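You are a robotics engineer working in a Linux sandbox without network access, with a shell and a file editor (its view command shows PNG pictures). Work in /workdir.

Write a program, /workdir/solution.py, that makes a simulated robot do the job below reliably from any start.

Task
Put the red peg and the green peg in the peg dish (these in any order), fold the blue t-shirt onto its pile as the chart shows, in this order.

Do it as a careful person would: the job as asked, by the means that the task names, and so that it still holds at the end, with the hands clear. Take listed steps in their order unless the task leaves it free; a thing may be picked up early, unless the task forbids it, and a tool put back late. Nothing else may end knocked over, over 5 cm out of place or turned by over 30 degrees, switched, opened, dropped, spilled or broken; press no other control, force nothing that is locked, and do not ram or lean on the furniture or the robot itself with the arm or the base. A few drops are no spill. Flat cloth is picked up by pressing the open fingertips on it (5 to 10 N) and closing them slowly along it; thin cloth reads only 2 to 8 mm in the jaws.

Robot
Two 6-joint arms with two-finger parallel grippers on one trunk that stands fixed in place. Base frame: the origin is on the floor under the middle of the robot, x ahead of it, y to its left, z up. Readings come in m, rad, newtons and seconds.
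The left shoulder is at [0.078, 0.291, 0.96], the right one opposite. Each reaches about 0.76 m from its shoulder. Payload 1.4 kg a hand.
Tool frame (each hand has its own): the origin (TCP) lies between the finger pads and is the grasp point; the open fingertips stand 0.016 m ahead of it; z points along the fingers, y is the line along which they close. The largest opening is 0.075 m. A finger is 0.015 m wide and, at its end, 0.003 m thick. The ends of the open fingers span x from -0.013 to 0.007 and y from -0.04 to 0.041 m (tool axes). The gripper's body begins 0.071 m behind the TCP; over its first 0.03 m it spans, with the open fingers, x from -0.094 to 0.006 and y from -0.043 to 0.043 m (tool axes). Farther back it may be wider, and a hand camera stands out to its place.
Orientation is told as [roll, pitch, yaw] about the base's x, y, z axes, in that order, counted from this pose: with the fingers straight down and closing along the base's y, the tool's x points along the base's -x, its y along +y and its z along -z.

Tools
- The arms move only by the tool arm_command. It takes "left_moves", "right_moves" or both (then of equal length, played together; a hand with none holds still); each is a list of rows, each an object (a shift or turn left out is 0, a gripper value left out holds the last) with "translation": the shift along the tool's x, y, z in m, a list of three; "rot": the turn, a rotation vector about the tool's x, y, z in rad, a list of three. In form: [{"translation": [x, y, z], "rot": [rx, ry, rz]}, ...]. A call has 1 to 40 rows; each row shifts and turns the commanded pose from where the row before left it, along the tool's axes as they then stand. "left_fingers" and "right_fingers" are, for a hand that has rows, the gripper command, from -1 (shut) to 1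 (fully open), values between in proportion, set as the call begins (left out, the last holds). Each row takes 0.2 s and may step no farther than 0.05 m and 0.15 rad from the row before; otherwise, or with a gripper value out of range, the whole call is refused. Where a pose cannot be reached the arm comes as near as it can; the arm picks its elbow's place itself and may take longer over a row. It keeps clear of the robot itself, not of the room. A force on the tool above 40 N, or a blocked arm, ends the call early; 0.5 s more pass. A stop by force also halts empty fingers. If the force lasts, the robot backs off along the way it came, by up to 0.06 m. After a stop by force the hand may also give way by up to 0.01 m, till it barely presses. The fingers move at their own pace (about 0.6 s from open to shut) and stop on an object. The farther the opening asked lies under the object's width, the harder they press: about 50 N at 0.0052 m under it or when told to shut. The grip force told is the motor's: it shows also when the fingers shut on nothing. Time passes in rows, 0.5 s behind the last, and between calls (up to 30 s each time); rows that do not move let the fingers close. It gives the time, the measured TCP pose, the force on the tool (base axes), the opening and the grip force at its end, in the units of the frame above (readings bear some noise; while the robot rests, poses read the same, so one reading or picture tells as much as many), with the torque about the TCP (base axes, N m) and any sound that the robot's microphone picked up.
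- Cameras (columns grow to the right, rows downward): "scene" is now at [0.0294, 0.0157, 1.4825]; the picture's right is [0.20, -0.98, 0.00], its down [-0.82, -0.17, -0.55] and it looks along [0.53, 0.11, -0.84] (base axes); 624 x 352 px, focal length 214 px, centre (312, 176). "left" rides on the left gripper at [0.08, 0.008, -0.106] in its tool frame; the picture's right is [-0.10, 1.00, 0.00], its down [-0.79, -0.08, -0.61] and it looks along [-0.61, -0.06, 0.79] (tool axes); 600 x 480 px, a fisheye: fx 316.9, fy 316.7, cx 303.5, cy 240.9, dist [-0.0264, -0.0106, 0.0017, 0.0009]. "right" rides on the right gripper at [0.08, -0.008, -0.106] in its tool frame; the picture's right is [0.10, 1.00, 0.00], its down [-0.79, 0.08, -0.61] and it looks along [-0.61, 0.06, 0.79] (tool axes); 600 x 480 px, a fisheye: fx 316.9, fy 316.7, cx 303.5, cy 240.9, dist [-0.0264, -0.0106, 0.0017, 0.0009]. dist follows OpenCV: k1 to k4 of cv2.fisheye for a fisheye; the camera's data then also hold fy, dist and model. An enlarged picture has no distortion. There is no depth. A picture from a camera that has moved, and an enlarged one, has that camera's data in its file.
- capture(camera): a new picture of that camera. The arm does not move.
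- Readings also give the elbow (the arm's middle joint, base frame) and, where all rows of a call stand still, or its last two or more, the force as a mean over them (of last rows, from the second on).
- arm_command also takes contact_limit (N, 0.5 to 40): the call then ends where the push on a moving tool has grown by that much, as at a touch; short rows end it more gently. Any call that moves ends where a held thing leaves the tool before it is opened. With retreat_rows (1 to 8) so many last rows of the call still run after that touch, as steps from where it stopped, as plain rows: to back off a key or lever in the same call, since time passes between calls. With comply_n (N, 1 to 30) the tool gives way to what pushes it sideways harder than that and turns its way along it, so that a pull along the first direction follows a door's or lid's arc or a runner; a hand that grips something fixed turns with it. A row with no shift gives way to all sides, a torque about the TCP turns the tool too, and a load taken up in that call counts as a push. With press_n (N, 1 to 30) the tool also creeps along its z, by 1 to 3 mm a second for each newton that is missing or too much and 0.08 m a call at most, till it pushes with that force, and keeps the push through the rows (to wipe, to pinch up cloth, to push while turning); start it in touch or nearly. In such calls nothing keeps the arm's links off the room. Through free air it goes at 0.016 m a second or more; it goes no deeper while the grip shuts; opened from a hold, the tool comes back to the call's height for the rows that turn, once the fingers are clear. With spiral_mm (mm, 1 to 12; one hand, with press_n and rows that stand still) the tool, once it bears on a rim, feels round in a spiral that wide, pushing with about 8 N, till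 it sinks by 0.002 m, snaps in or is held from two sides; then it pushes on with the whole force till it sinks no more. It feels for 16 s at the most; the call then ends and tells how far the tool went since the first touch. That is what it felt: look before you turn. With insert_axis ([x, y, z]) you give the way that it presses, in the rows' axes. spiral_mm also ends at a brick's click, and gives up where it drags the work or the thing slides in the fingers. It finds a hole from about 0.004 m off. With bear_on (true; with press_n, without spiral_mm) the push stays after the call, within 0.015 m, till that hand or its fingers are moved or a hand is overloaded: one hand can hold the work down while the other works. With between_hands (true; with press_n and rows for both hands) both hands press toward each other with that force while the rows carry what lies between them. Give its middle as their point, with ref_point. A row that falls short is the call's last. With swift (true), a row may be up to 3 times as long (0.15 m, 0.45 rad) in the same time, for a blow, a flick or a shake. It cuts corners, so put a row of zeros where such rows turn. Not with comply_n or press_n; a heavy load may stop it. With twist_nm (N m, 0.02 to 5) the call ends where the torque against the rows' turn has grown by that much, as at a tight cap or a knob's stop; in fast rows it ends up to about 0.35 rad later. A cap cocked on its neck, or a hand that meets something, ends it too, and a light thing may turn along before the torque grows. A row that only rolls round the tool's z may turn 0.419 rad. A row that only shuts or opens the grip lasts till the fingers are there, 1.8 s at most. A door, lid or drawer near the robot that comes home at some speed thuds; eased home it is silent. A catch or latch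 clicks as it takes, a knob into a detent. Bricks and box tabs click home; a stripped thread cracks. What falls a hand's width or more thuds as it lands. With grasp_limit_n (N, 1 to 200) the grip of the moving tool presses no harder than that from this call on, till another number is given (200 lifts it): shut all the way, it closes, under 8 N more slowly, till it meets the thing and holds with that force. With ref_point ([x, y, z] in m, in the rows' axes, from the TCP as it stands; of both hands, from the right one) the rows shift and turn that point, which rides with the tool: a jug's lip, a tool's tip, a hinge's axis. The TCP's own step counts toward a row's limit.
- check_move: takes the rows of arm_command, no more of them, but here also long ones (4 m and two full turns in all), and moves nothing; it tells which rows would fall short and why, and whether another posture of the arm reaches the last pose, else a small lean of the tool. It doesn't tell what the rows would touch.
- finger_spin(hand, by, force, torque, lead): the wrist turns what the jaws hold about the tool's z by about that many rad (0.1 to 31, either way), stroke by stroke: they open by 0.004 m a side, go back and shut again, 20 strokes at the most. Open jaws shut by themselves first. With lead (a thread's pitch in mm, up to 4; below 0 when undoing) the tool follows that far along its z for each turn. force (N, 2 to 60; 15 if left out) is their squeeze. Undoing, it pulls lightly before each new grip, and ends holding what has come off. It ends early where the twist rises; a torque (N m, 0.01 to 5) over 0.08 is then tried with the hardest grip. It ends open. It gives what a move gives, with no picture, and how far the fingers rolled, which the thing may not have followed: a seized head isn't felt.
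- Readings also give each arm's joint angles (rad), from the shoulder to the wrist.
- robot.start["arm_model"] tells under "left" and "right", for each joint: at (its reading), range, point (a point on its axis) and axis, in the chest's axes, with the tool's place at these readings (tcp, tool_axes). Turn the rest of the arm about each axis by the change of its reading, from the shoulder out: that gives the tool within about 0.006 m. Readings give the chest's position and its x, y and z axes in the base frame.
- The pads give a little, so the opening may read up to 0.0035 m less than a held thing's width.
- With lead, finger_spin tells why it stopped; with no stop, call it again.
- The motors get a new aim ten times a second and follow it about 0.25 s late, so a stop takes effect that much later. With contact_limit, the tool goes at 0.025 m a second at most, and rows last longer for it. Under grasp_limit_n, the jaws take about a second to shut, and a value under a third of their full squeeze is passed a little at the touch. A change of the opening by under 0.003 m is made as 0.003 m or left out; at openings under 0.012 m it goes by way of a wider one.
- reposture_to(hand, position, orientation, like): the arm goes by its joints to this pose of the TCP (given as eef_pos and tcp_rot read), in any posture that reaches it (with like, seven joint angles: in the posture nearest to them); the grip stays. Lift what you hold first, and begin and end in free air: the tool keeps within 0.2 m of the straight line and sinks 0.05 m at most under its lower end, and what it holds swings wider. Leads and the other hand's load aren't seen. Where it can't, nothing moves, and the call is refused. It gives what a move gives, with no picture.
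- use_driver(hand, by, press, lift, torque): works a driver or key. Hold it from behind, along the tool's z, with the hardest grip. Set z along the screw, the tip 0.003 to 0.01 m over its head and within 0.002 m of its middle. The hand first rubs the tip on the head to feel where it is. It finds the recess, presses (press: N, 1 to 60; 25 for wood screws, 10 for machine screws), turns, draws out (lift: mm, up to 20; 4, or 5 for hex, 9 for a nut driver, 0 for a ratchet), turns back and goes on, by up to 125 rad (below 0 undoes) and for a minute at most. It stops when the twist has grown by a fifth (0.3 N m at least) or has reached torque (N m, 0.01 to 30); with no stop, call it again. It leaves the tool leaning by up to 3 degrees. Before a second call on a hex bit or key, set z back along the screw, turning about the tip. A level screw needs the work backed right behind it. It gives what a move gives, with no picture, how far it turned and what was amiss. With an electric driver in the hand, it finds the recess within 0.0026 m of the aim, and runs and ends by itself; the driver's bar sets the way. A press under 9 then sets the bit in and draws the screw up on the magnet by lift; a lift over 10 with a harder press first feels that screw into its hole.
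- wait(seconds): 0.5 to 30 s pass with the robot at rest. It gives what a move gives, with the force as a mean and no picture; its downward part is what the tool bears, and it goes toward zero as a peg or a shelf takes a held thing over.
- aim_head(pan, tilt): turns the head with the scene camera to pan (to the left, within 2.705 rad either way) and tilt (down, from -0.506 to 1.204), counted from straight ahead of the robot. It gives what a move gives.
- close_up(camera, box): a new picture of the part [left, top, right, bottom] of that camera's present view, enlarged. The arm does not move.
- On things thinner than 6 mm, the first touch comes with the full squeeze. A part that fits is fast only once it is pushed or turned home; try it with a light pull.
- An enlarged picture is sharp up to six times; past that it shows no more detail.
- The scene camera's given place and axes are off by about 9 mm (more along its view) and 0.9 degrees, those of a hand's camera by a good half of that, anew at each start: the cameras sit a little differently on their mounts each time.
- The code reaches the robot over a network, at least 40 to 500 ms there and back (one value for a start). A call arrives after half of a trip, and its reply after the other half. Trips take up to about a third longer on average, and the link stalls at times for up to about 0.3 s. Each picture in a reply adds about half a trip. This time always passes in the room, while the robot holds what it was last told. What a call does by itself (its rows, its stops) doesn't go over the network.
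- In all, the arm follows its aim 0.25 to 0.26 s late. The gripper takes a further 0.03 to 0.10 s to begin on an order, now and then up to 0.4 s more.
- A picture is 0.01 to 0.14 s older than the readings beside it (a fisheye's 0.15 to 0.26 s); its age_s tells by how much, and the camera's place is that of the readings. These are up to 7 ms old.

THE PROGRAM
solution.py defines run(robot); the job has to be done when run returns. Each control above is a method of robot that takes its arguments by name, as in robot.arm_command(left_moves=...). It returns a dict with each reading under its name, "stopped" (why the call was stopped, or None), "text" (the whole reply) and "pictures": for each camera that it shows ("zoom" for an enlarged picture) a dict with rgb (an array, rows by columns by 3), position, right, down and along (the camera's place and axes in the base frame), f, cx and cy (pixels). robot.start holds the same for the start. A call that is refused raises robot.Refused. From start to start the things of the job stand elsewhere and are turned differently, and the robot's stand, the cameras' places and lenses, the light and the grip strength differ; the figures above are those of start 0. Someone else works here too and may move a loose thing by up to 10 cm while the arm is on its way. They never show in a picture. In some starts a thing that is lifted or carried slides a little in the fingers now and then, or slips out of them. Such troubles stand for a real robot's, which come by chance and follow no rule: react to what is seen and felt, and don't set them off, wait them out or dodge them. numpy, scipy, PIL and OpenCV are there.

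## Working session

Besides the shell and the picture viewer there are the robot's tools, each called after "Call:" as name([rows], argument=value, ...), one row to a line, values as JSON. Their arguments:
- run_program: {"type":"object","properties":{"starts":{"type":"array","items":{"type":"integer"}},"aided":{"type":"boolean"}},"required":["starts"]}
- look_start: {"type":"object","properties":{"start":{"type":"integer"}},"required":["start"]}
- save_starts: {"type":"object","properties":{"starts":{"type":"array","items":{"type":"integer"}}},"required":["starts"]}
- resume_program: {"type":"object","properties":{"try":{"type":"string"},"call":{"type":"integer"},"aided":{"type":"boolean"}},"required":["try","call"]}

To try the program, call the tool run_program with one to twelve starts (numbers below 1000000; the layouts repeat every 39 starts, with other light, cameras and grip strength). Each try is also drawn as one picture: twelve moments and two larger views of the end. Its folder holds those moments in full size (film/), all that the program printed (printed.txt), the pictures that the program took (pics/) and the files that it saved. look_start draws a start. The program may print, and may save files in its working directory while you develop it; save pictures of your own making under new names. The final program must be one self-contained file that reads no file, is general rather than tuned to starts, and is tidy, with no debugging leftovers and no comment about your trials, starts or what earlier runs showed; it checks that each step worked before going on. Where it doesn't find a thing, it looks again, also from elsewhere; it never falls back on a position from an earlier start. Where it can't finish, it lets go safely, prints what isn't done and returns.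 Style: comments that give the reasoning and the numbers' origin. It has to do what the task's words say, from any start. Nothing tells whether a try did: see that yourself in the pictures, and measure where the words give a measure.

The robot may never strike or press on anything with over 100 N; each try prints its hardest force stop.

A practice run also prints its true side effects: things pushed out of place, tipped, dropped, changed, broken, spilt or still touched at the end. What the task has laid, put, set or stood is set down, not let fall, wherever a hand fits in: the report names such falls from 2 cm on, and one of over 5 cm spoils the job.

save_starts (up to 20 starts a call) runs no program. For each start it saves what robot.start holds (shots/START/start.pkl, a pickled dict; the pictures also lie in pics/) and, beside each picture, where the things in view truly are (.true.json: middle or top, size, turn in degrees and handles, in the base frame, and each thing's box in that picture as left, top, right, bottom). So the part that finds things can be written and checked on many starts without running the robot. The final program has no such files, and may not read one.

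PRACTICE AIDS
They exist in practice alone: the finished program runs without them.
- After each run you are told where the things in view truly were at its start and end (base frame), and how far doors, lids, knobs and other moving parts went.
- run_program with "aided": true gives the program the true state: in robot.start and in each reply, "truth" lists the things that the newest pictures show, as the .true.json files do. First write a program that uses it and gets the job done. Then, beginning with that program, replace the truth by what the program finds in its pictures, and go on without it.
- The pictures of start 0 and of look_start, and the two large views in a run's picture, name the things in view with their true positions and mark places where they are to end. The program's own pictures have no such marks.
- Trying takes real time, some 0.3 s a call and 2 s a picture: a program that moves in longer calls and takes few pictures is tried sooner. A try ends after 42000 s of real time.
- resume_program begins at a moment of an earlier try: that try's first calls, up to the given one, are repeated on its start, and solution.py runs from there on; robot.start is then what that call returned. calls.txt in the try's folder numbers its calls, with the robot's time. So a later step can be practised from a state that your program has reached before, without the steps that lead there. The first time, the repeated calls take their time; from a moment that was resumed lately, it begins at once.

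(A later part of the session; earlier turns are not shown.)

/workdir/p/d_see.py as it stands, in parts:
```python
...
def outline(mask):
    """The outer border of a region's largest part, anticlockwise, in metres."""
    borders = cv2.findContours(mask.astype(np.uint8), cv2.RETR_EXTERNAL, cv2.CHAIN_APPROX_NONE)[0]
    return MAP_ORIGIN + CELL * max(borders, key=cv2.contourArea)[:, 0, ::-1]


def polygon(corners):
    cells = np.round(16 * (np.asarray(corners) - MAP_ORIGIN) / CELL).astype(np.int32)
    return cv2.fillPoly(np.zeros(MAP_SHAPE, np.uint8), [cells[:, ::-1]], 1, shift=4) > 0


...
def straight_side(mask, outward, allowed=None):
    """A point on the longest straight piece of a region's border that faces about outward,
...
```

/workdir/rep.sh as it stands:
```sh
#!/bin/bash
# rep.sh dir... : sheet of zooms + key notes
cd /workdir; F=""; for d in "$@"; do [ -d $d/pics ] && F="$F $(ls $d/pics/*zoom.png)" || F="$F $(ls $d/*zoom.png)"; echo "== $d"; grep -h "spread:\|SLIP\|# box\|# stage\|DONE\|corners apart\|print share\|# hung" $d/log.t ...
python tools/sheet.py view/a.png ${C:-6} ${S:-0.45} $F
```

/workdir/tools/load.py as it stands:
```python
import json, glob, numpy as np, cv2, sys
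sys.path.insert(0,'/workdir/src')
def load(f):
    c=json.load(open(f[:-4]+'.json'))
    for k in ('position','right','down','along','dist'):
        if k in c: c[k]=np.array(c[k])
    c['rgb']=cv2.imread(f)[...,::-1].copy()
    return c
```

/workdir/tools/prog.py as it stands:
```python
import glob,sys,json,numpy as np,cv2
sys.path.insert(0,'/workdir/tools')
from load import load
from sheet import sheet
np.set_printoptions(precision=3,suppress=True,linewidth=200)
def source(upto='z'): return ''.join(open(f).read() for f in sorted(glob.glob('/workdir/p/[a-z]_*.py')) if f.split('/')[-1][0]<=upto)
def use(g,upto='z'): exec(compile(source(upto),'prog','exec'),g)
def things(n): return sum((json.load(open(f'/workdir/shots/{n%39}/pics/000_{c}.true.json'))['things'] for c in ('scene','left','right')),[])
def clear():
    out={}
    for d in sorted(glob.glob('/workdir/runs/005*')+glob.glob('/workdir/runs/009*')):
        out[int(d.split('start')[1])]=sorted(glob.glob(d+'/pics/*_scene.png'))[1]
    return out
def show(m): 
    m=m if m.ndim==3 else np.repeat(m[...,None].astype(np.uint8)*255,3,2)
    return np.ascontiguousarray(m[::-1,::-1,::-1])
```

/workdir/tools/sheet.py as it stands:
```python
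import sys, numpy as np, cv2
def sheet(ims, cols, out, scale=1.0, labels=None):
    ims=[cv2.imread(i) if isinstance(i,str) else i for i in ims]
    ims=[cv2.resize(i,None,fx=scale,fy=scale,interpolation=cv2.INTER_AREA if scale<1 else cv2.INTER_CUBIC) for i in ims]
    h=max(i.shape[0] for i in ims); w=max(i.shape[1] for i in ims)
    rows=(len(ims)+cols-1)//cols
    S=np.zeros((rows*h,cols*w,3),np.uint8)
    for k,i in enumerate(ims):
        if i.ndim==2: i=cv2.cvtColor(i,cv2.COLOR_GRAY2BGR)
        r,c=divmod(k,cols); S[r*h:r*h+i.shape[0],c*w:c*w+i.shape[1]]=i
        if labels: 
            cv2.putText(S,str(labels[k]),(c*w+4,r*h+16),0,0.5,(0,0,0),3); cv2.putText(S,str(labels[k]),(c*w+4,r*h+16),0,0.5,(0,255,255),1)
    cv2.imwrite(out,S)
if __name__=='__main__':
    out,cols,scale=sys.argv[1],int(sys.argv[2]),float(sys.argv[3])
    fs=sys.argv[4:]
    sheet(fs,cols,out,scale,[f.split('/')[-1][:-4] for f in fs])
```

```bash
cd /workdir && cat sim/emu.py sim/cloth.py sim/draw.py
```

```text
# local stand-in for the robot: soft arms, pegs, cloth, simple pictures
import numpy as np, cv2, json, os, sys, pickle, time
sys.path[:0] = ['/workdir/sim', '/workdir/tools']
from draw import *
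import cloth, prog
from scipy.spatial.transform import Rotation as Rot
G = {}; prog.use(G, 'c'); forward, inverse, HANDS, DOWN, BOTH, STIFF = (G[k] for k in ('forward', 'inverse', 'HANDS', 'DOWN', 'BOTH', 'STIFFNESS'))
QLO = np.array([-2.583, -1.536, 0.035, -1.536, 0.035, -2.059]); QHI = np.array([3.019, 2.059, 3.054, 1.536, 3.107, 2.059])
def Rz(a): return Rot.from_euler('z', a).as_matrix()
LAYOUTS = pickle.load(open('/workdir/sim/layouts.pkl', 'rb')) if os.path.exists('/workdir/sim/layouts.pkl') else {}
class Emu:
    class Refused(Exception): pass
    def __init__(s, n, out=None, shirt='heap', live=True, **cp):
        s.L = L = pickle.loads(pickle.dumps(LAYOUTS[n % 39])); s.rg = rg = np.random.default_rng(n); s.out = out; s.n = 0; s.t = 0.0; s.live = live; s.awake = 0.0; s.wake = 0; s.notes = []
        s.st0 = pickle.load(open(f'/workdir/shots/{n % 39}/start.pkl', 'rb'))
        s.cmd = [(np.array(s.st0[h + '_eef_pos']), Rot.from_euler('xyz', s.st0[h + '_tcp_rot']).as_matrix() @ DOWN) for h in HANDS]
        s.qc = np.array([inverse(h, *s.cmd[h]) for h in BOTH]); s.q = s.qc.copy(); s.qf = s.qc.copy(); s.ql = s.qc.copy()
        s.off = rg.normal(size=(2, 6)) * [0.005, 0.006, 0.008, 0.025, 0.025, 0.03]; s.sag = rg.normal(size=(2, 6, 6)) * 0.003
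        s.lo = -np.array([5, 11, 18, 5, 9, 7]) * 1e-3 * rg.uniform(0.6, 1.3, (2, 6)); s.hi = np.array([4, 17, 7, 14, 6, 7]) * 1e-3 * rg.uniform(0.6, 1.3, (2, 6))
        s.w = np.full(2, 0.075); s.wc = s.w.copy(); s.F = np.zeros((2, 3)); s.hold = [None, None]; s.pan, s.tilt = s.st0['head pan, tilt']
        s.cerr = {c: (rg.normal(size=3) * (0.0055 if c == 'scene' else 0.003), Rot.from_rotvec(rg.normal(size=3) * (0.009 if c == 'scene' else 0.005)).as_matrix()) for c in ('scene', 'left', 'right')}
        s.pegs = [[np.r_[p[:2], 0.748], Rz(p[2])] for p in L['pegs']]
        s.cl = Cloth(**cp); s.setboxes(); c = L['heap']
        if isinstance(shirt, str):
            X = np.load('/workdir/sim/heap.npy'); s.cl.x[:, :3] = X @ Rz(c[2]).T + [c[0], c[1], 0]
        elif isinstance(shirt, tuple): s.cl.place(np.array(shirt[:2]), shirt[2], *shirt[3:]); s.cl.settle(0.2)
        s.start = s.reply(); s.start['pictures'] = {c: s.picture(c) for c in ('scene', 'left', 'right')}; s.start['truth'] = s.truth()
    def setboxes(s):
        L = s.L; a, d = L['front']; u = np.array([np.cos(a), np.sin(a), 0]); s.table = (u * (d + 0.39) + [0, 0, 0.72], (0.78, 1.7, 0.04), a)
        s.pile = (np.r_[L['pile'][:2], 0.761], (0.189, 0.229, 0.042), L['pile'][2]); c = L['chart']; s.chart = (np.r_[np.array(c[:2]) + 0.05 * np.array([np.cos(c[2]), np.sin(c[2])]), 0.87], (0.02, 0.42, 0.26), c[2])
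        s.cl.boxes([s.table, s.pile, (np.r_[L['dish'][:2], 0.755], (0.13, 0.12, 0.03), L['dish'][2]), s.chart, ((-0.1, 0, 0.885), (0.514, 0.82, 0.02), 0)])
    def true(s, q=None):
        q = s.q if q is None else q; return forward(BOTH, q + s.off + np.einsum('hij,hj->hi', s.sag, q - [0, .6, 1.6, .7, 1.57, 0]))
    def truth(s):
        X = s.cl.x[:, :3].astype(float)
        return [dict(name='blue t-shirt', centre=X.mean(0).round(3).tolist(), top_z=round(X[:, 2].max(), 3), own_corners=[X[KEY[k]].round(3).tolist() for k in ('H1', 'H2', 'S2', 'S1')], neck=((X[KEY['N1']] + X[KEY['N2']]) / 2).round(3).tolist())]
    def reply(s, stopped=None):
        p, R, _ = forward(BOTH, s.q); r = dict(t=round(s.t, 1), stopped=stopped, text=stopped or '', pictures={}); s.n += 1
        for h, k in enumerate(HANDS):
            r[k + '_eef_pos'] = p[h].round(4).tolist(); r[k + '_tcp_rot'] = Rot.from_matrix(R[h] @ DOWN.T).as_euler('xyz').round(3).tolist()
            r[k + '_contact_force'] = (s.F[h] + s.rg.normal(size=3) * 1.5).round(1).tolist(); r[k + '_gripper_width'] = round(float(s.w[h]), 4)
        return r
    def inside(s, box, p, m=0.0): return np.all(abs(Rz(box[2]).T @ (p - box[0]))[:2] < np.array(box[1][:2]) / 2 + m)
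    def floor(s, p): return 0.782 if s.inside(s.pile, p) else 0.74 if s.inside(s.table, p) else 0.0
    def say(s, m):
        if not s.notes or s.notes[-1][1] != m: s.notes.append((round(s.t, 1), m))
    def tick(s):
        dt = 0.05; s.t += dt; old = s.true(); s.ql += (s.qc - s.ql) * 0.3; s.qf = np.clip(s.qf, s.ql - s.hi, s.ql - s.lo); q = s.qf.copy(); s.F[:] = 0
        p, R, B = s.true(q); tip = p + 0.016 * R[..., 2]
        for h in BOTH:
            pen = s.floor(tip[h]) + 0.001 + 0.007 * abs(R[h, 2, 0]) - tip[h, 2]
            if pen > 0:
                z = forward(h, q[h] + 1e-4 * np.vstack([np.zeros(6), np.eye(6)]))[0][:, 2]; J = (z[1:] - z[0]) / 1e-4; f = pen / (J @ (J / STIFF)); q[h] += f * J / STIFF; s.F[h, 2] = f
                if s.floor(tip[h]) > 0.75 and f > 3: s.say('pressed on the pile')
            if B[h, 2:, 2].min() - 0.018 < 0.738: s.say('body on the table')
            for b in B[h, :3]:
                if s.inside(s.chart, b, 0.01) and b[2] < 1.0: s.say('hit the chart')
        s.q = q; p, R, B = s.true(); w0 = s.w.copy(); A = []
        if G2['arm_gaps'](B[0], B[1]).min() < -0.004: s.say('arms meet')
        for h in BOTH:
            tip = p[h] + 0.016 * R[h, :, 2]; H = s.hold[h]
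            if H is None and s.wc[h] < 0.005 and s.w[h] > 0.012: H = s.hold[h] = s.grab(h, p[h], R[h])
            s.w[h] += np.clip(max(s.wc[h], H['w'] if H else 0) - s.w[h], -0.125 * dt, 0.125 * dt)
            if H and s.wc[h] > 0.005 and s.w[h] > H['w'] + 0.004:
                if 'peg' in H:
                    g = s.pegs[H['peg']]; s.say(f'peg let go {1000 * (g[0][2] - 0.748):.0f} mm up'); g[0][2] = 0.75; g[1] = Rz(np.arctan2(g[1][1, 0], g[1][0, 0]))
                s.hold[h] = H = None
            if H and 'peg' in H: s.pegs[H['peg']] = [p[h] + R[h] @ H['p'], R[h] @ H['R']]
            if H and 'ai' in H:
                f = lambda w: np.clip((H['w0'] - w) / (H['w0'] - H['w']), 0, 1); loc = lambda k: H['a'] + (H['b'] - H['a']) * [k, k, np.sqrt(max(0, 1 - (1 - k) ** 2))]
                A.append((H['ai'], H['aw'], old[0][h] + loc(f(w0[h])) @ old[1][h].T, p[h] + loc(f(s.w[h])) @ R[h].T))
        if A: s.wake = 12
        if s.wake and s.live:
            s.awake += dt
            if A:
                ai, aw, a0, a1 = (np.concatenate([a[k] for a in A]) for k in range(4)); a0, a1 = v4(a0), v4(a1); ai = np.ascontiguousarray(ai.ravel(), 'i'); aw = v4(aw)
                for k in range(5): s.cl.step(ai, aw, a0 + (a1 - a0) * np.float32(k / 5), a0 + (a1 - a0) * np.float32((k + 1) / 5))
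            else: s.cl.settle(dt)
            s.wake -= 1 if s.cl.vmax < 0.05 else 0.3; s.wake = max(s.wake, 0)
            if len(A) == 2:
                uv = [UV[a[0]].mean((0, 1)) for a in A]; d = np.linalg.norm(p[0] + 0.012 * R[0, :, 2] - p[1] - 0.012 * R[1, :, 2]); over = d - (np.linalg.norm(uv[0] - uv[1]) - 0.02)
                if over > 0: u = (p[1] - p[0]) / d; s.F[0] += u * over * 250; s.F[1] -= u * over * 250
                if over > 0.05: s.say('overstretched')
        if s.out and s.wake and round(s.t * 20) % 20 == 0 and os.environ.get('FILM'): cv2.imwrite(f'{s.out}/film_{s.t:05.0f}.png', s.render(look(np.array([1.1, -0.5, 1.35]), (0.38, 0, 0.85), 480, 480, 360), 480, 360, chart=False)[..., ::-1])
    def grab(s, h, p, R):
        for k, (c, Q) in enumerate(s.pegs):
            d = R.T @ (c - p)
            u = R.T @ Q[:, 0]; e = d + u * np.clip(-(d - [0, 0, 0.008]) @ u, -0.03, 0.03)
            if abs(e[1]) < s.w[h] / 2 - 0.004 and abs(e[0]) < 0.01 and -0.02 < e[2] < 0.02:
                d[1] = 0; return dict(peg=k, p=d, R=R.T @ Q, w=0.016)
        tip = p + 0.016 * R[:, 2]; w = s.w[h]; us = np.linspace(-0.5, 0.5, 9) * w
        if tip[2] > s.floor(tip) + 0.012: return None
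        on = [u for u in us if s.cl.hits(tip + u * R[:, 1])]
        if len(on) < 3 or s.F[h, 2] < 1.5: s.say('pinch missed'); return None
        ai, aw, a, b, nl = [], [], [], [], []; span = (on[-1] - on[0]) * 0.75
        for f in (-1, -0.45, 0.45, 1):
            for dx in (-0.003, 0.003):
                o = tip + ((on[0] + on[-1]) / 2 + f * span * 0.48) * R[:, 1] + dx * R[:, 0]; hit = s.cl.hits(o); nl.append(len(hit))
                for j, (t, wt, z) in enumerate(hit):
                    ai.append(T[t]); aw.append([*wt, 0.3]); a.append(R.T @ (np.r_[o[:2], z] - p)); b.append([dx, np.sign(f) * (j + 0.55) * s.cl.th, 0.016 - 0.003 - (1 - abs(f)) * span / 2])
        return dict(ai=np.array(ai), aw=np.array(aw), a=np.array(a), b=np.array(b), w0=w, w=min(0.0016 * np.mean(nl), 0.011))
    def arm_command(s, **kw):
        k = 3 if kw.get('swift') else 1; n = max(len(kw.get(h + '_moves', [])) for h in HANDS); assert 1 <= n <= 40; s.idle(0.2)
        for h, name in enumerate(HANDS):
            if name + '_fingers' in kw: assert -1 <= kw[name + '_fingers'] <= 1; s.wc[h] = (kw[name + '_fingers'] + 1) * 0.0375
        for i in range(n):
            q0 = s.qc.copy(); q1 = q0.copy()
            for h, name in enumerate(HANDS):
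                if name + '_moves' not in kw: continue
                r = kw[name + '_moves'][i]; assert np.linalg.norm(r['translation']) <= 0.05 * k and np.linalg.norm(r['rot']) <= 0.15 * k, r
                p, R = s.cmd[h]; s.cmd[h] = (p + R @ r['translation'], R @ Rot.from_rotvec(r['rot']).as_matrix()); q1[h] = np.clip(inverse(h, *s.cmd[h]), QLO, QHI)
                e = forward(h, q1[h])
                if np.linalg.norm(e[0] - s.cmd[h][0]) > 0.002 or abs(e[1] - s.cmd[h][1]).max() > 0.02: s.say('out of reach')
            for j in range(4): s.qc = q0 + (q1 - q0) * (j + 1) / 4; s.tick()
        s.idle(0.5)
        while n == 1 and any(abs(max(s.wc[h], s.hold[h]['w'] if s.hold[h] else 0) - s.w[h]) > 1e-4 for h in BOTH): s.tick()
        return s.reply()
    def idle(s, t):
        for _ in range(round(t * 20)): s.tick()
    def wait(s, seconds): s.idle(seconds); return s.reply()
    def aim_head(s, pan, tilt): s.pan, s.tilt = pan, tilt; s.idle(1); return s.reply()
    def reposture_to(s, hand, position, orientation, like=None):
        h = HANDS.index(hand); s.cmd[h] = (np.array(position), Rot.from_euler('xyz', orientation).as_matrix() @ DOWN); s.qc[h] = inverse(h, *s.cmd[h]); s.idle(2); return s.reply()
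    def render(s, c, W, H, chart=True):
        cv = Canvas(c, W, H); L = s.L; I = np.eye(3)
        cv.box(s.table[0], s.table[1], Rz(s.table[2]), (222, 190, 150), 0.04); cv.box(s.pile[0], s.pile[1], Rz(s.pile[2]), None, 0.02, 10)
        if chart:
            R = Rz(s.chart[2]) @ Rot.from_euler('y', 0.35).as_matrix(); cv.box(s.chart[0], (0.003, 0.42, 0.275), R, (400, 400, 400))
            for k in range(9): cv.box(s.chart[0] + R @ [-0.003, 0, 0.026 * (k - 4)], (0.002, 0.36, 0.003), R, (150, 150, 150))
        d = np.r_[L['dish'][:2], 0.742]; R = Rz(L['dish'][2]); Y = (215, 195, 35); cv.box(d, (0.13, 0.12, 0.004), R, Y)
        for g in (-1, 1): cv.box(d + R @ [0.063 * g, 0, 0.013], (0.004, 0.12, 0.03), R, Y); cv.box(d + R @ [0, 0.058 * g, 0.013], (0.13, 0.004, 0.03), R, Y)
        for (p, R), col in zip(s.pegs, [(170, 30, 25), (40, 130, 35)]): cv.box(p, (0.072, 0.017, 0.016), R, col)
        D = (42, 42, 44); cv.box(np.array([-0.1, 0, 0.885]), (0.514, 0.82, 0.02), I, D); P, RR, B = s.true()
        for h in BOTH:
            p, R = P[h], RR[h]; cv.box(p + R @ [-0.044, 0, -0.086], (0.1, 0.09, 0.03), R, D, 0.015); cv.box(p + R @ [-0.044, 0, -0.15], (0.06, 0.06, 0.1), R, D, 0.02)
            for g in (-1, 1):
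                y = s.w[h] / 2; V = np.array([[x, g * (y + dy), z] for z, xs, t in ((0.016, (-0.005, 0.005), 0.003), (-0.071, (-0.06, 0.005), 0.035)) for x in xs for dy in (0, t)])
                cv.add(p + V @ R.T, np.array([[0, 1, 3], [0, 3, 2], [0, 1, 5], [0, 5, 4], [2, 3, 7], [2, 7, 6], [0, 2, 6], [0, 6, 4], [1, 3, 7], [1, 7, 5]]), np.tile(D, (8, 1)))
            for a, b, col in ((G['WAIST'][h], B[h, -5], (235, 235, 235)), (B[h, -5], B[h, -1], (235, 235, 235)), (B[h, -1], B[h, 10], D)):
                u = (b - a) / np.linalg.norm(b - a); v = np.cross(u, [0.01, 0.02, 1]); v /= np.linalg.norm(v); cv.box((a + b) / 2, (np.linalg.norm(b - a) + 0.04, 0.07, 0.07), np.array([u, v, np.cross(u, v)]).T, col)
        cv.cloth(s.cl.x); return cv.image()
    def picture(s, cam, box=None):
        if cam == 'scene':
            a = np.array([np.cos(s.pan) * np.cos(s.tilt), np.sin(s.pan) * np.cos(s.tilt), -np.sin(s.tilt)]); r = np.array([np.sin(s.pan), -np.cos(s.pan), 0]); W, H = 624, 352
            c = dict(position=np.array([0.03, 0.0, 1.482]), along=a, right=r, down=np.cross(a, r), f=s.st0['pictures']['scene']['f'], cx=312., cy=176.); t = dict(c)
            if box is not None:
                k = min(W / (box[2] - box[0]), H / (box[3] - box[1])); c.update(f=c['f'] * k, cx=(c['cx'] - (box[0] + box[2]) / 2) * k + W / 2, cy=(c['cy'] - (box[1] + box[3]) / 2) * k + H / 2); t = dict(c)
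            t['position'] = c['position'] + s.cerr[cam][0]
            for k in ('along', 'right', 'down'): t[k] = s.cerr[cam][1] @ c[k]
        else:
            h = HANDS.index(cam); c0 = s.st0['pictures'][cam]; W, H = 600, 480; c = {k: v for k, v in c0.items() if k != 'rgb'}; t = dict(c)
            p0, R0 = np.array(s.st0[cam + '_eef_pos']), Rot.from_euler('xyz', s.st0[cam + '_tcp_rot']).as_matrix() @ DOWN
            for o, (p, R, _), e in ((c, forward(BOTH, s.q), (0, np.eye(3))), (t, s.true(), s.cerr[cam])):
                o['position'] = p[h] + R[h] @ (R0.T @ (c0['position'] - p0) + e[0])
                for k in ('along', 'right', 'down'): o[k] = R[h] @ e[1] @ R0.T @ c0[k]
        c['rgb'] = np.clip(cv2.GaussianBlur(s.render(t, W, H), (0, 0), 0.6) + s.rg.normal(size=(H, W, 3)) * 2, 0, 255).astype(np.uint8)
        if s.out: cv2.imwrite(f"{s.out}/{s.n:03d}_{cam if box is None else 'zoom'}.png", c['rgb'][..., ::-1])
        return c
    def capture(s, camera): s.idle(0.3); s.n += 1; r = dict(text='', stopped=None); r['pictures'] = {camera: s.picture(camera)}; r['truth'] = s.truth(); return r
    def close_up(s, camera, box): s.idle(0.3); s.n += 1; r = dict(text='', stopped=None); r['pictures'] = {'zoom': s.picture(camera, box)}; r['truth'] = s.truth(); return r
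G2 = {}; prog.use(G2, 'c')
if __name__ == '__main__':
    src = open(os.environ.get('SOL', '/workdir/solution.py')).read()
    for n in map(int, sys.argv[1:]):
        out = f'/tmp/emu/{n}'; os.system(f'rm -rf {out}; mkdir -p {out}'); os.chdir(out); t = time.time()
        e = Emu(n, out, **eval(os.environ.get('EMU', '{}'))); g = {'EMU': e}; exec(compile(src, 'solution.py', 'exec'), g); g['run'](e); e.idle(1); e.capture('scene')
        log = open('log.txt').read() if os.path.exists('log.txt') else ''
        print(n, f't={e.t:.0f} awake {e.awake:.0f} calls {e.n} real {time.time() - t:.0f}', e.notes, 'pegs', [int(1000 * np.linalg.norm(p[0][:2] - e.L['dish'][:2])) for p in e.pegs], log[log.index('Traceback'):][-int(os.environ.get('TB', 400)):] if 'Traceback' in log else '', flush=True)
import numpy as np, cv2, os, sys
from scipy.spatial import Delaunay
sys.path.insert(0, os.path.dirname(__file__)); import jit
HM = float(os.environ.get('HM', 0.016))
K = jit.build(open(os.path.dirname(os.path.abspath(__file__)) + '/kern.src').read(), HMESH=HM)
PAT = dict(H=(0.148, 0.0), A=(0.15, 0.255), L=(0.19, 0.235), S=(0.245, 0.313), P=(0.137, 0.39), N=(0.054, 0.43))
def seg(P):
    out = []
    for a, b in zip(P[:-1], P[1:]):
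        a, b = np.array(a), np.array(b); n = max(1, round(np.linalg.norm(b - a) / HM)); out += [a + (b - a) * k / n for k in range(n)]
    return out + [np.array(P[-1])]
def mesh():
    p = PAT; mir = lambda L: [q * [-1, 1] for q in L]
    s1, s2 = seg([p['H'], p['A'], p['L']]), seg([p['S'], p['P'], p['N']])
    seam = s1 + s2 + mir(s1) + mir(s2); UV = list(seam); T = []; lay = []; side = [0] * len(seam); H = []
    for k, dip in enumerate((0.05, 0.018)):
        a = np.linspace(0, np.pi, 13 if k == 0 else 10)[1:-1]
        neck = list(np.stack([p['N'][0] * np.cos(a), p['N'][1] - dip * np.sin(a)], 1)); cuff = seg([p['L'], p['S']])[1:-1]; hem = seg([np.array(p['H']) * [-1, 1], p['H']])[1:-1]
        ring = np.array(s1 + cuff + s2 + neck + mir(s1 + cuff + s2)[::-1] + hem); r = (ring * 1000).astype('f')
        g = np.array([((i + 0.5 * (j % 2)) * HM, j * HM * 0.866) for i in range(-60, 60) for j in range(-60, 60)]); an = (0.0, np.pi / 2)[k]
        g = g @ np.array([[np.cos(an), np.sin(an)], [-np.sin(an), np.cos(an)]]) + [0, 0.2]
        g = [q for q in g if cv2.pointPolygonTest(r, tuple(q * 1000), True) > HM * 550]
        own = cuff + mir(cuff) + neck + hem + g; ids = np.r_[np.arange(len(seam)), len(UV) + np.arange(len(own))]; UV += own; side += [1 - 2 * k] * len(own)
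        for it in range(6):
            Q = np.array(UV)[ids]; t = Delaunay(Q).simplices
            ar = (lambda u, w: u[:, 0] * w[:, 1] - u[:, 1] * w[:, 0])(Q[t[:, 1]] - Q[t[:, 0]], Q[t[:, 2]] - Q[t[:, 0]])
            t = t[np.array([cv2.pointPolygonTest(r, tuple(Q[u].mean(0) * 1000), True) > 0.5 for u in t]) & (abs(ar) > 1e-6)]
            if it < 5:
                S = np.zeros_like(Q); c = np.zeros(len(Q))
                for j in range(3): np.add.at(S, t[:, j], Q[t].mean(1)); np.add.at(c, t[:, j], 1)
                for j in range(len(Q) - len(g), len(Q)): UV[ids[j]] = S[j] / c[j]
        t = ids[t]; t = t if k == 0 else t[:, ::-1]; T += list(t); lay += [k] * len(t); D = {}
        for u in t:
            for j in range(3): D[u[j], u[(j + 1) % 3]] = u[(j + 2) % 3]
        H += [(a, b, c, D[b, a]) for (a, b), c in D.items() if a < b and (b, a) in D]
    T = np.array(T, 'i'); E = np.unique(np.sort(np.r_[T[:, :2], T[:, 1:], T[:, ::2]], 1), axis=0)
    E = E[np.random.default_rng(0).permutation(len(E))]
    return np.array(UV), T, np.ascontiguousarray(E, 'i'), np.array(H, 'i'), np.array(side), np.array(lay)
UV, T, E, H, SIDE, LAY = mesh()
def clusters(P):
    def split(ix):
        if len(ix) <= 16: return [np.r_[ix, np.repeat(ix[:1], 16 - len(ix))]]
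        o = ix[np.argsort(P[ix, np.argmax(np.ptp(P[ix], axis=0))], kind='stable')]; h = (len(ix) + 15) // 16 // 2 * 16
        return split(o[:h]) + split(o[h:])
    return np.concatenate(split(np.arange(len(P)))).astype('i')
_P = np.c_[UV, (SIDE > 0) * 0.1]; VC = clusters(_P); _c = clusters(np.c_[UV[E].mean(1), (SIDE[E].max(1) > 0) * 0.1]); EC = E[_c].copy()
EO = np.full((len(E), 2), -1, 'i'); _ix = {tuple(e): k for k, e in enumerate(E)}
for _t in T:
    for _j in range(3): _k = _ix[tuple(sorted((_t[_j], _t[(_j + 1) % 3])))]; EO[_k, int(EO[_k, 0] >= 0)] = _t[(_j + 2) % 3]
EO = EO[_c].copy()
KEY = {k + s: int(np.argmin(np.linalg.norm(UV - np.array(q) * [m, 1], axis=1))) for k, q in PAT.items() for s, m in (('1', -1), ('2', 1))}
def v4(a): a = np.atleast_2d(a); o = np.zeros((len(a), 4), 'f'); o[:, :a.shape[1]] = a; return o
class Cloth:
    icm = 15.0; due = 0; loose = False; th = 0.0016; mu = 0.5; mut = 0.4; Lb = 0.016; yld = 0.3; air = 0.7; ks = 300.0; kc = 5.0; rho = 0.16
    def __init__(s, **kw):
        s.__dict__.update(kw); n = s.n = len(UV)
        s.x = v4(np.c_[UV, SIDE * s.th * 0.55]); s.v = np.zeros_like(s.x); s.xo = s.v.copy(); s.acc = s.v.copy()
        s.L0 = np.linalg.norm(UV[E[:, 0]] - UV[E[:, 1]], axis=1).astype('f'); s.rest = np.zeros(len(H), 'f')
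        s.mass = s.rho * HM * HM * 0.866; s.cap = 120000
        s.P = np.zeros(len(VC) * 4, 'f'); s.Q = np.zeros(len(EC) * 8, 'f'); s.pb = np.full(96 * 16, 99, 'f'); s.qb = np.full(96 * 64, 99, 'f')
        s.ci = np.zeros(4 * s.cap, 'i'); s.cw = np.zeros((s.cap, 4), 'f'); s.cn = s.cw.copy(); s.boxes([((0.5, 0, 0.72), (3, 3, 0.04), 0)]); s.grips = {}; s.deep = np.zeros(s.cap, 'i'); s.uv = v4(np.c_[UV, SIDE]); s.vn = s.v.copy(); s.hk = np.zeros(1 << 19, 'i'); s.hv = np.zeros((1 << 19, 4), 'f'); s.tick = s.cnt = 0; s.mark = np.zeros(n, 'i'); s.G = s.v.copy()
    def boxes(s, B):
        r = 0.006
        s.box = np.array([q for c, z, a in B for q in ([*c, r + 0.001], [*(np.array(z) / 2 - r), 0], [np.cos(a), np.sin(a), 0, 0])], 'f'); s.push = np.zeros((len(B), 4), 'f')
    def place(s, xy, ang, down=True, z=0.7425):
        m = -1 if down else 1; c, n = np.cos(ang - np.pi / 2), np.sin(ang - np.pi / 2)
        s.x[:, :2] = (UV * [m, 1] - [0, 0.215]) @ np.array([[c, n], [-n, c]]) + xy; s.x[:, 2] = z + m * SIDE * s.th * 0.55; s.v[:] = 0; s.rest[:] = 0
    def hits(s, xy):
        """(triangle, weights, z) of every layer over a point of the table, lowest first."""
        X = s.x[T][:, :, :3].astype(float); a, b, c = X[:, 0], X[:, 1], X[:, 2]; cr = lambda u, w: u[:, 0] * w[:, 1] - u[:, 1] * w[:, 0]
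        A = cr(b - a, c - a); A = np.where(abs(A) < 1e-9, 1e-9, A); p = xy[:2] - a[:, :2]; wb = cr(p, c - a) / A; wc = cr(b - a, p) / A; wa = 1 - wb - wc
        return sorted([(k, np.array([wa[k], wb[k], wc[k]]), wa[k] * a[k, 2] + wb[k] * b[k, 2] + wc[k] * c[k, 2]) for k in np.flatnonzero((wa >= 0) & (wb >= 0) & (wc >= 0))], key=lambda h: h[2])
    def step(s, ai=None, aw=None, a0=None, a1=None):
        """10 ms"""
        if ai is None: ai = np.zeros(3, 'i'); aw = a0 = a1 = np.zeros((0, 4), 'f')
        kb = s.rho * 9.81 * s.Lb**3 * 1.155; dt = 0.01 / 12; al = 1 / (2 + s.mass / (s.ks * dt * dt))
        for k in range(3):
            s.due -= 1
            if s.due <= 0:
                s.vmax = K.fastest(s.n, s.v); s.due = int(np.clip(0.9 / (s.vmax + 0.05), 1, 4)); s.tick += 1
                s.m = K.detect(s.x, s.v, len(T), T, len(VC) // 16, VC, len(EC) // 16, EC, s.th, s.due * 0.004, s.P, s.Q, s.pb, s.qb, s.ci, s.cw, s.cn, s.cap)
                if s.tick % (2 if s.cnt else 12) == 0: s.cnt = K.tangles(s.n, s.x, len(T), T, len(EC) // 16, EC, EO, s.Q, s.qb, s.mark, s.G)
                K.normals(s.n, s.x, len(T), T, s.vn); s.flips = K.sides(s.m, s.ci, s.cw, s.cn, s.x, s.uv, s.vn, s.hk, s.hv, s.tick, s.th, s.deep)
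                if s.cnt and s.loose: s.m = K.drop(s.m, s.ci, s.cw, s.cn, s.mark, s.deep)
            for j in (2 * k, 2 * k + 1):
                K.forces(s.n, s.x, s.v, s.acc, len(H), H, s.rest, kb, s.yld, kb * 0.002, len(T), T, s.air, s.mass)
                if s.cnt: s.acc += s.G * s.icm
                K.substeps(2, dt, s.n, s.x, s.v, s.xo, s.acc, len(E), E, s.L0, al, 1 / (2 + s.mass / (s.kc * dt * dt)), s.m, s.ci, s.cw, s.cn, s.th, s.mu, len(aw), ai, aw, a0 + (a1 - a0) * np.float32(j / 6), a0 + (a1 - a0) * np.float32((j + 1) / 6), len(s.box) // 3, s.box, s.push, s.mut, s.deep)
    def settle(s, t):
        for _ in range(round(t * 100)): s.step()
    def carry(s, ids, way, times):
        """simple test drive: vertices ids follow the waypoints"""
        ai = np.repeat(np.array(ids, 'i'), 3); aw = v4([[1, 0, 0, 1]] * len(ids)); p = s.x[ids].copy()
        for q, t in zip(way, times):
            q = v4(q); n = round(t * 100)
            for k in range(n): s.step(ai, aw, p + (q - p) * np.float32(k / n), p + (q - p) * np.float32((k + 1) / n))
            p = q
import numpy as np, cv2, sys
sys.path.insert(0, '/workdir/src')
from cloth import *
import cloth
def proj(c, P):
    d = P - c['position']; x, y, z = d @ c['right'], d @ c['down'], d @ c['along']
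    if c.get('model') == 'fisheye':
        r = np.hypot(x, y) + 1e-12; t = np.arctan2(r, z); k = c['dist']; td = t * (1 + k[0] * t**2 + k[1] * t**4 + k[2] * t**6 + k[3] * t**8)
        return v4(np.c_[c['cx'] + c['f'] * td * x / r, c['cy'] + c['fy'] * td * y / r, np.where(t < 1.5, np.linalg.norm(d, axis=1), -1)])
    zz = np.maximum(z, 1e-3)
    return v4(np.c_[c['cx'] + c['f'] * x / zz, c['cy'] + c['f'] * y / zz, z])
def texture():
    t = np.zeros((2, 460, 500, 3), np.uint8); t[:] = (62, 112, 178); px = lambda x, y: (int(250 + x * 1000), int(y * 1000))
    cv2.circle(t[0], px(0, 0.305), 21, (235, 205, 70), -1)
    for a in np.arange(12) * np.pi / 6: cv2.line(t[0], px(.028 * np.cos(a), .305 + .028 * np.sin(a)), px(.04 * np.cos(a), .305 + .04 * np.sin(a)), (225, 200, 90), 2)
    for k in range(3):
        x = np.linspace(-.07, .07, 30); cv2.polylines(t[0], [np.array([px(u, .215 + .016 * k + .008 * np.sin(u * 50 + 2 * k)) for u in x])], False, (215, 215, 220), 5)
    for k, dip in enumerate((50, 18)):
        cv2.line(t[k], px(-.2, .016), px(.2, .016), (50, 92, 150), 2); cv2.ellipse(t[k], px(0, .43), (61, dip + 6), 0, 0, 360, (50, 92, 152), 13)
    return t
TEX = texture(); LIGHT = np.array([-0.4, 0.45, 0.8])
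class Canvas:
    def __init__(s, c, W, H):
        s.c, s.W, s.H = c, W, H; s.z = np.full(W * H, 9, 'f'); s.o = np.zeros((W * H, 4), 'f'); s.id = np.zeros(W * H, 'i')
    def add(s, P, Tr, col, base=2): K.raster(len(Tr), np.ascontiguousarray(Tr, 'i'), proj(s.c, P), v4(col), s.W, s.H, s.z, s.o, s.id, base)
    def cloth(s, X):
        X = X[:, :3].astype(float)
        for k in (0, 1):
            t = T[LAY == k]; n = np.cross(X[t[:, 1]] - X[t[:, 0]], X[t[:, 2]] - X[t[:, 0]]); N = np.zeros_like(X)
            for j in range(3): np.add.at(N, t[:, j], n)
            N /= np.linalg.norm(N, axis=1, keepdims=True) + 1e-12; N *= np.sign(np.sum(N * (s.c['position'] - X), 1))[:, None]
            s.add(X, t, np.c_[UV, 0.55 + 0.55 * np.clip(N @ LIGHT, -0.3, 1)], 10 + 2 * k)
    def box(s, c, size, R, col, step=0.03, base=2):
        for k in range(3):
            i, j = (k + 1) % 3, (k + 2) % 3; a, b = (np.linspace(-size[u] / 2, size[u] / 2, int(size[u] / step) + 2) for u in (i, j)); A, B = (g.ravel() for g in np.meshgrid(a, b, indexing='ij'))
            ix = np.arange(len(A)).reshape(len(a), len(b)); q = ix[:-1, :-1].ravel(); m = len(b); Tr = np.r_[np.c_[q, q + 1, q + m], np.c_[q + 1, q + m + 1, q + m]]
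            for g in (-1, 1):
                o = c + R[:, k] * g * size[k] / 2
                if (s.c['position'] - o) @ R[:, k] * g <= 0: continue
                P = o + A[:, None] * R[:, i] + B[:, None] * R[:, j]; sh = 0.62 + 0.4 * max(LIGHT @ R[:, k] * g, -0.2)
                if base == 10: s.add(P, Tr, np.c_[-(P - c) @ R[:, 0], 0.313 + (P - c) @ R[:, 1], np.full(len(P), sh)], 10)
                else: s.add(P, Tr, np.tile(np.array(col) * sh, (len(P), 1)))
    def image(s):
        o = s.o[:, :3].copy(); o[s.id == 0] = (150, 145, 130); m = s.id >= 10; u = s.o[m]
        o[m] = TEX[(s.id[m] - 10) // 2, np.clip(u[:, 1] * 1000, 0, 459).astype(int), np.clip(250 + u[:, 0] * 1000, 0, 499).astype(int)] * u[:, 2:3]
        z = s.z.reshape(s.H, s.W); r = s.c['f'] / 200; ao = np.clip(cv2.Laplacian(np.minimum(z, 3), cv2.CV_32F) * -160 - 0.03, 0, 1) ; ao = cv2.GaussianBlur(ao, (0, 0), max(0.7, r * 0.4))
        return np.clip(o.reshape(s.H, s.W, 3) * (1 - 0.8 * ao[..., None]), 0, 255).astype(np.uint8)
def look(pos, at, f, W, H):
    a = np.array(at, float) - pos; a /= np.linalg.norm(a); r = np.cross(a, [0.01, 0, 1.0]); r /= np.linalg.norm(r)
    return dict(position=np.array(pos, float), along=a, right=r, down=np.cross(a, r), f=f, cx=W / 2, cy=H / 2)
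def quick(cl, pos=(0.03, 0, 1.48), at=(0.45, 0, 0.8), f=420, W=360, H=300):
    c = Canvas(look(pos, at, f, W, H), W, H)
    for k in range(len(cl.box) // 3):
        C, S, U = cl.box[3 * k:3 * k + 3, :3]; c.box(C.astype(float), np.minimum(2 * (S + 0.006), 1.5), np.array([U, [-U[1], U[0], 0], [0, 0, 1]]).T, (222, 186, 130) if k == 0 else (140, 150, 140), 0.1)
    c.cloth(cl.x); return c.image()[..., ::-1]
```

```bash
cd /workdir && cat > /tmp/t.py <<'E'
import sys; sys.path.insert(0,'/workdir/tools')
import prog; G={}; prog.use(G,'d'); globals().update(G)
m=polygon([[0.3,-0.2],[0.6,-0.2],[0.6,0.2],[0.3,0.2]])
print(straight_side(m,np.array([1.,0])), straight_side(m,np.array([0.,1])))
b=outline(m); print(b[::100])
E
python /tmp/t.py; cat /tmp/emu/19/log.txt | cut -c1-200 | head -60
```

```text
(array([ 0.601, -0.   ]), array([ 1., -0.]), 0.394) (array([0.45 , 0.201]), array([0., 1.]), 0.294)
[[ 0.3 -0.2]
 [ 0.5 -0.2]
 [ 0.6 -0.1]
 [ 0.6  0.1]
 [ 0.5  0.2]
 [ 0.3  0.2]
 [ 0.3  0. ]]
  1 t=None cpu 0.0 real 0 capture camera=left
  2 t=None cpu 0.0 real 0 capture camera=right
   # mount 0 [4.194 2.139 0.155]
   # mount 1 [-4.339 -0.501 -1.904]
   # transit fault -0.0
  3 t=2.3 cpu 0.0 real 0 arm_command left_moves=5 right_moves=5 swift=True
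      l p=[0.163 0.474 1.041] F=[0.3, -2.9, 1.9] w=0.075
      r p=[ 0.163 -0.473  1.04 ] F=[0.9, -1.7, 0.9] w=0.075
   # lag mm [4. 5. 0.] [ 3. -5. -0.] mrad [-10. -12.   9.  16. -12. -11.] [ -8. -10.   5.  15.  -7.   6.]
  4 t=3.3 cpu 0.0 real 0 aim_head pan=0.0 tilt=1.0
  5 t=None cpu 0.0 real 0 capture camera=scene
   # stage [0.38 0.  ] -0.0 cost 0.0243
   # stage [0.38 0.  ] -0.0 cost 0.0243
  6 t=None cpu 0.8 real 0 close_up camera=scene box=[191, 141, 432, 273]
   # TRUE seen {'own_corners': [[0.507, 0.215, 0.741], [0.221, 0.214, 0.718], [0.261, -0.1, 0.62], [0.604, -0.098, 0.742]], 'neck': [0.359, -0.214, 0.742], 'lies_open': None, 'top_z': np.float64(0.745
   # corners apart 0.31 area 0.1246
   # transit fault -0.0
  7 t=6.2 cpu 0.1 real 0 arm_command left_moves=8 left_fingers=0.07 right_moves=8 right_fingers=0.07 swift=True
      l p=[0.485 0.181 0.829] F=[0.1, -0.2, -0.7] w=0.04
      r p=[ 0.555 -0.114  0.823] F=[0.5, -1.4, -0.3] w=0.04
   # lag mm [0. 2. 6.] [ 1. -2.  1.] mrad [  7.  23. -19.   8.   5.   8.] [  7.  13. -23.  15.   6.   9.]
  8 t=None cpu 0.0 real 0 capture camera=left
   # mount 0 [3.607 2.903 0.152]
   # shift [ 0.004 -0.004] misfit 0.0159
   # pinch 0 [0.484 0.18 ] closing 90.0 tilt 0.0
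  9 t=None cpu 0.1 real 0 capture camera=right
   # mount 1 [-5.737 -0.511 -1.933]
   # shift [0.014 0.002] misfit 0.0129
   # pinch 1 [ 0.556 -0.112] closing -0.0 tilt 0.0
   # press fault 0.0014
 10 t=9.1 cpu 0.1 real 0 arm_command left_moves=8 right_moves=8
      l p=[0.491 0.177 0.762] F=[-0.7, 0.0, 6.1] w=0.04
      r p=[ 0.565 -0.11   0.751] F=[3.2, -0.9, 4.6] w=0.04
   # lag mm [12. -3. 31.] [17. 12. 31.] mrad [  4.  58.  26. -35.  13.   6.] [-4. 47. 23. 10. 27. -2.]
 11 t=10.4 cpu 0.0 real 0 arm_command left_moves=3 left_fingers=-1.0 right_moves=3 right_fingers=-1.0
      l p=[0.491 0.177 0.762] F=[-0.3, -3.4, 6.9] w=0.0032
      r p=[ 0.565 -0.11   0.751] F=[1.9, 4.5, 3.6] w=0.0032
   # lag mm [12. -3. 31.] [17. 12. 31.] mrad [  4.  58.  26. -35.  12.   6.] [-4. 48. 20. 12. 27. -1.]
 12 t=None cpu 0.0 real 0 capture camera=left
 13 t=None cpu 0.0 real 0 capture camera=right
   # lead fault 0.0013
 14 t=13.1 cpu 0.0 real 1 arm_command left_moves=7 right_moves=7 swift=True
      l p=[0.634 0.145 1.167] F=[-1.5, -2.0, -0.9] w=0.0032
      r p=[ 0.633 -0.147  1.162] F=[-1.4, 3.9, -0.7] w=0.0032
   # lag mm [-4. -3. -2.] [  1.   3. -15.] mrad [ -5.  12. -18.  -6.   4.  -6.] [ -6.  -8. -24.  -5.  -6.   5.]
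   # lead fault 0.0009
 15 t=14.0 cpu 0.0 real 0 arm_command left_moves=1 right_moves=1 swift=True
      l p=[0.635 0.164 1.17 ] F=[1.9, -10.6, 1.0] w=0.0032
      r p=[ 0.636 -0.165  1.163] F=[0.3, 13.2, 0.3] w=0.0032
   # lag mm [ 0. -4. -1.] [ 3.  3. -9.] mrad [ -5.   4. -16.  17.   5. -10.] [ -6.  -4. -23.  17.  -7.   4.]
   # spread 0.2923 gain 0.0365 of 0.04
   # lead fault 0.0008
 16 t=14.9 cpu 0.0 real 0 arm_command left_moves=1 right_moves=1 swift=True
      l p=[0.637 0.182 1.167] F=[-1.7, -20.7, 0.0] w=0.0032
      r p=[ 0.636 -0.183  1.166] F=[1.0, 24.4, -1.0] w=0.0032
   # lag mm [ 3. -5. -2.] [ 3.  4. -6.] mrad [-5. -7. -4. 15.  5. -9.] [ -6.  -7. -11.  17.  -1.   5.]
   # spread 0.3289 gain 0.0355 of 0.04
   # lead fault 0.0008
 17 t=15.8 cpu 0.0 real 0 arm_command left_moves=1 right_moves=1 swift=True
      l p=[0.636 0.188 1.165] F=[0.6, -22.2, -2.0] w=0.0032
```

```bash
cd /workdir && grep "#" /tmp/emu/19/log.txt | grep -v "lag mm\|fault\|mount" | cut -c1-260 | head -40; rm -f view/a.png; C=4 S=0.5 ./rep.sh /tmp/emu/19 >/dev/null
```

```text
   # stage [0.38 0.  ] -0.0 cost 0.0243
   # stage [0.38 0.  ] -0.0 cost 0.0243
   # TRUE seen {'own_corners': [[0.507, 0.215, 0.741], [0.221, 0.214, 0.718], [0.261, -0.1, 0.62], [0.604, -0.098, 0.742]], 'neck': [0.359, -0.214, 0.742], 'lies_open': None, 'top_z': np.float64(0.745)} tips [0.165 0.478 1.025] [ 0.165 -0.476  1.025]
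   # corners apart 0.31 area 0.1246
   # shift [ 0.004 -0.004] misfit 0.0159
   # pinch 0 [0.484 0.18 ] closing 90.0 tilt 0.0
   # shift [0.014 0.002] misfit 0.0129
   # pinch 1 [ 0.556 -0.112] closing -0.0 tilt 0.0
   # spread 0.2923 gain 0.0365 of 0.04
   # spread 0.3289 gain 0.0355 of 0.04
   # spread 0.3644 gain 0.0112 of 0.0156
   # TRUE hung {'own_corners': [[0.671, 0.189, 1.158], [0.655, 0.191, 0.876], [0.635, -0.023, 0.764], [0.656, -0.164, 1.145]], 'neck': [0.662, -0.17, 0.95], 'lies_open': None, 'top_z': np.float64(1.184)} tips [0.651 0.185 1.158] [ 0.647 -0.184  1.155]
   # print share 0.011
   # TRUE seen {'own_corners': [[0.281, 0.215, 0.845], [0.371, 0.223, 0.741], [0.538, -0.017, 0.741], [0.264, -0.158, 0.841]], 'neck': [0.311, -0.165, 0.741], 'lies_open': None, 'top_z': np.float64(0.882)} tips [0.277 0.216 0.865] [ 0.275 -0.166  0.863]
   # far seam -0.0343 0.0 seen 0.0
   # near fold 0 beyond 0.06 short 0.1095 edge 0.137
   # near fold 1 beyond 0.06 short 0.1064 edge 0.137
   # TRUE down {'own_corners': [[0.396, 0.206, 0.745], [0.372, 0.229, 0.741], [0.538, -0.017, 0.741], [0.361, -0.148, 0.746]], 'neck': [0.313, -0.164, 0.741], 'lies_open': None, 'top_z': np.float64(0.779)} tips [0.39  0.214 0.756] [ 0.381 -0.166  0.752]
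   # TRUE seen {'own_corners': [[0.444, 0.16, 0.75], [0.387, 0.229, 0.741], [0.537, -0.014, 0.741], [0.465, -0.071, 0.749]], 'neck': [0.321, -0.169, 0.747], 'lies_open': None, 'top_z': np.float64(0.791)} tips [0.165 0.478 1.025] [ 0.162 -0.471  1.019]
   # spread: area 0.069 length 0.4202 span 0.2632 widths [0.12  0.204] straight 0.322 neat False hem skew 6.93
   # shift [-0.006  0.   ] misfit 0.0317
   # pinch 0 [0.373 0.185] closing 0.6073 tilt 0.0
   # shift [0.015 0.001] misfit 0.0201
   # pinch 1 [ 0.502 -0.018] closing 96.3369 tilt 0.225
   # far flap 0 -0.0614
   # far flap 1 0.0563
   # TRUE down {'own_corners': [[0.559, 0.158, 0.741], [0.531, 0.21, 0.751], [0.456, -0.023, 0.762], [0.406, -0.087, 0.765]], 'neck': [0.267, -0.091, 0.738], 'lies_open': None, 'top_z': np.float64(0.775)} tips [0.509 0.185 0.76 ] [ 0.434 -0.02   0.755]
   # TRUE seen {'own_corners': [[0.558, 0.156, 0.756], [0.532, 0.212, 0.747], [0.527, -0.082, 0.741], [0.409, -0.113, 0.746]], 'neck': [0.266, -0.095, 0.732], 'lies_open': None, 'top_z': np.float64(0.771)} tips [0.164 0.478 1.025] [ 0.162 -0.472  1.024]
   # strip 0.2469 0.3932 [np.float64(0.105), np.float64(0.164), np.float64(0.163), np.float64(0.261), np.float64(0.207)]
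   # shift [ 0.    -0.004] misfit 0.0156
   # pinch 0 [ 0.347 -0.096] closing 71.1268 tilt 0.075
   # TRUE down {'own_corners': [[0.549, 0.182, 0.759], [0.529, 0.21, 0.746], [0.587, 0.126, 0.748], [0.517, 0.22, 0.776]], 'neck': [0.454, 0.158, 0.781], 'lies_open': None, 'top_z': np.float64(0.803)} tips [0.463 0.218 0.775] [ 0.162 -0.472  1.024]
   # TRUE seen {'own_corners': [[0.543, 0.173, 0.766], [0.527, 0.207, 0.745], [0.585, 0.131, 0.743], [0.513, 0.222, 0.756]], 'neck': [0.469, 0.172, 0.776], 'lies_open': None, 'top_z': np.float64(0.794)} tips [0.167 0.477 1.025] [ 0.162 -0.472  1.024]
   # package [0.45  0.152] 51.0732 0.1939 0.2033 fill 0.8963
   # shift [ 0.01  -0.004] misfit 0.0145
   # pinch 0 [0.51  0.104] closing 141.0732 tilt 0.0
   # TRUE towed {'own_corners': [[0.545, 0.134, 0.754], [0.532, 0.186, 0.749], [0.519, -0.062, 0.741], [0.518, 0.184, 0.763]], 'neck': [0.49, 0.073, 0.79], 'lies_open': None, 'top_z': np.float64(0.8)} tips [ 0.463 -0.044  0.755] [ 0.162 -0.472  1.024]
   # TRUE seen {'own_corners': [[0.542, 0.14, 0.763], [0.532, 0.187, 0.748], [0.521, -0.07, 0.745], [0.516, 0.192, 0.756]], 'neck': [0.491, 0.081, 0.789], 'lies_open': None, 'top_z': np.float64(0.8)} tips [0.163 0.474 1.025] [ 0.162 -0.472  1.024]
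   # package [0.463 0.084] 33.1172 0.2666 0.2133 fill 0.7685
   # pile shift [0.006 0.002] sun [ 0.462 -0.414] -31.7044
```

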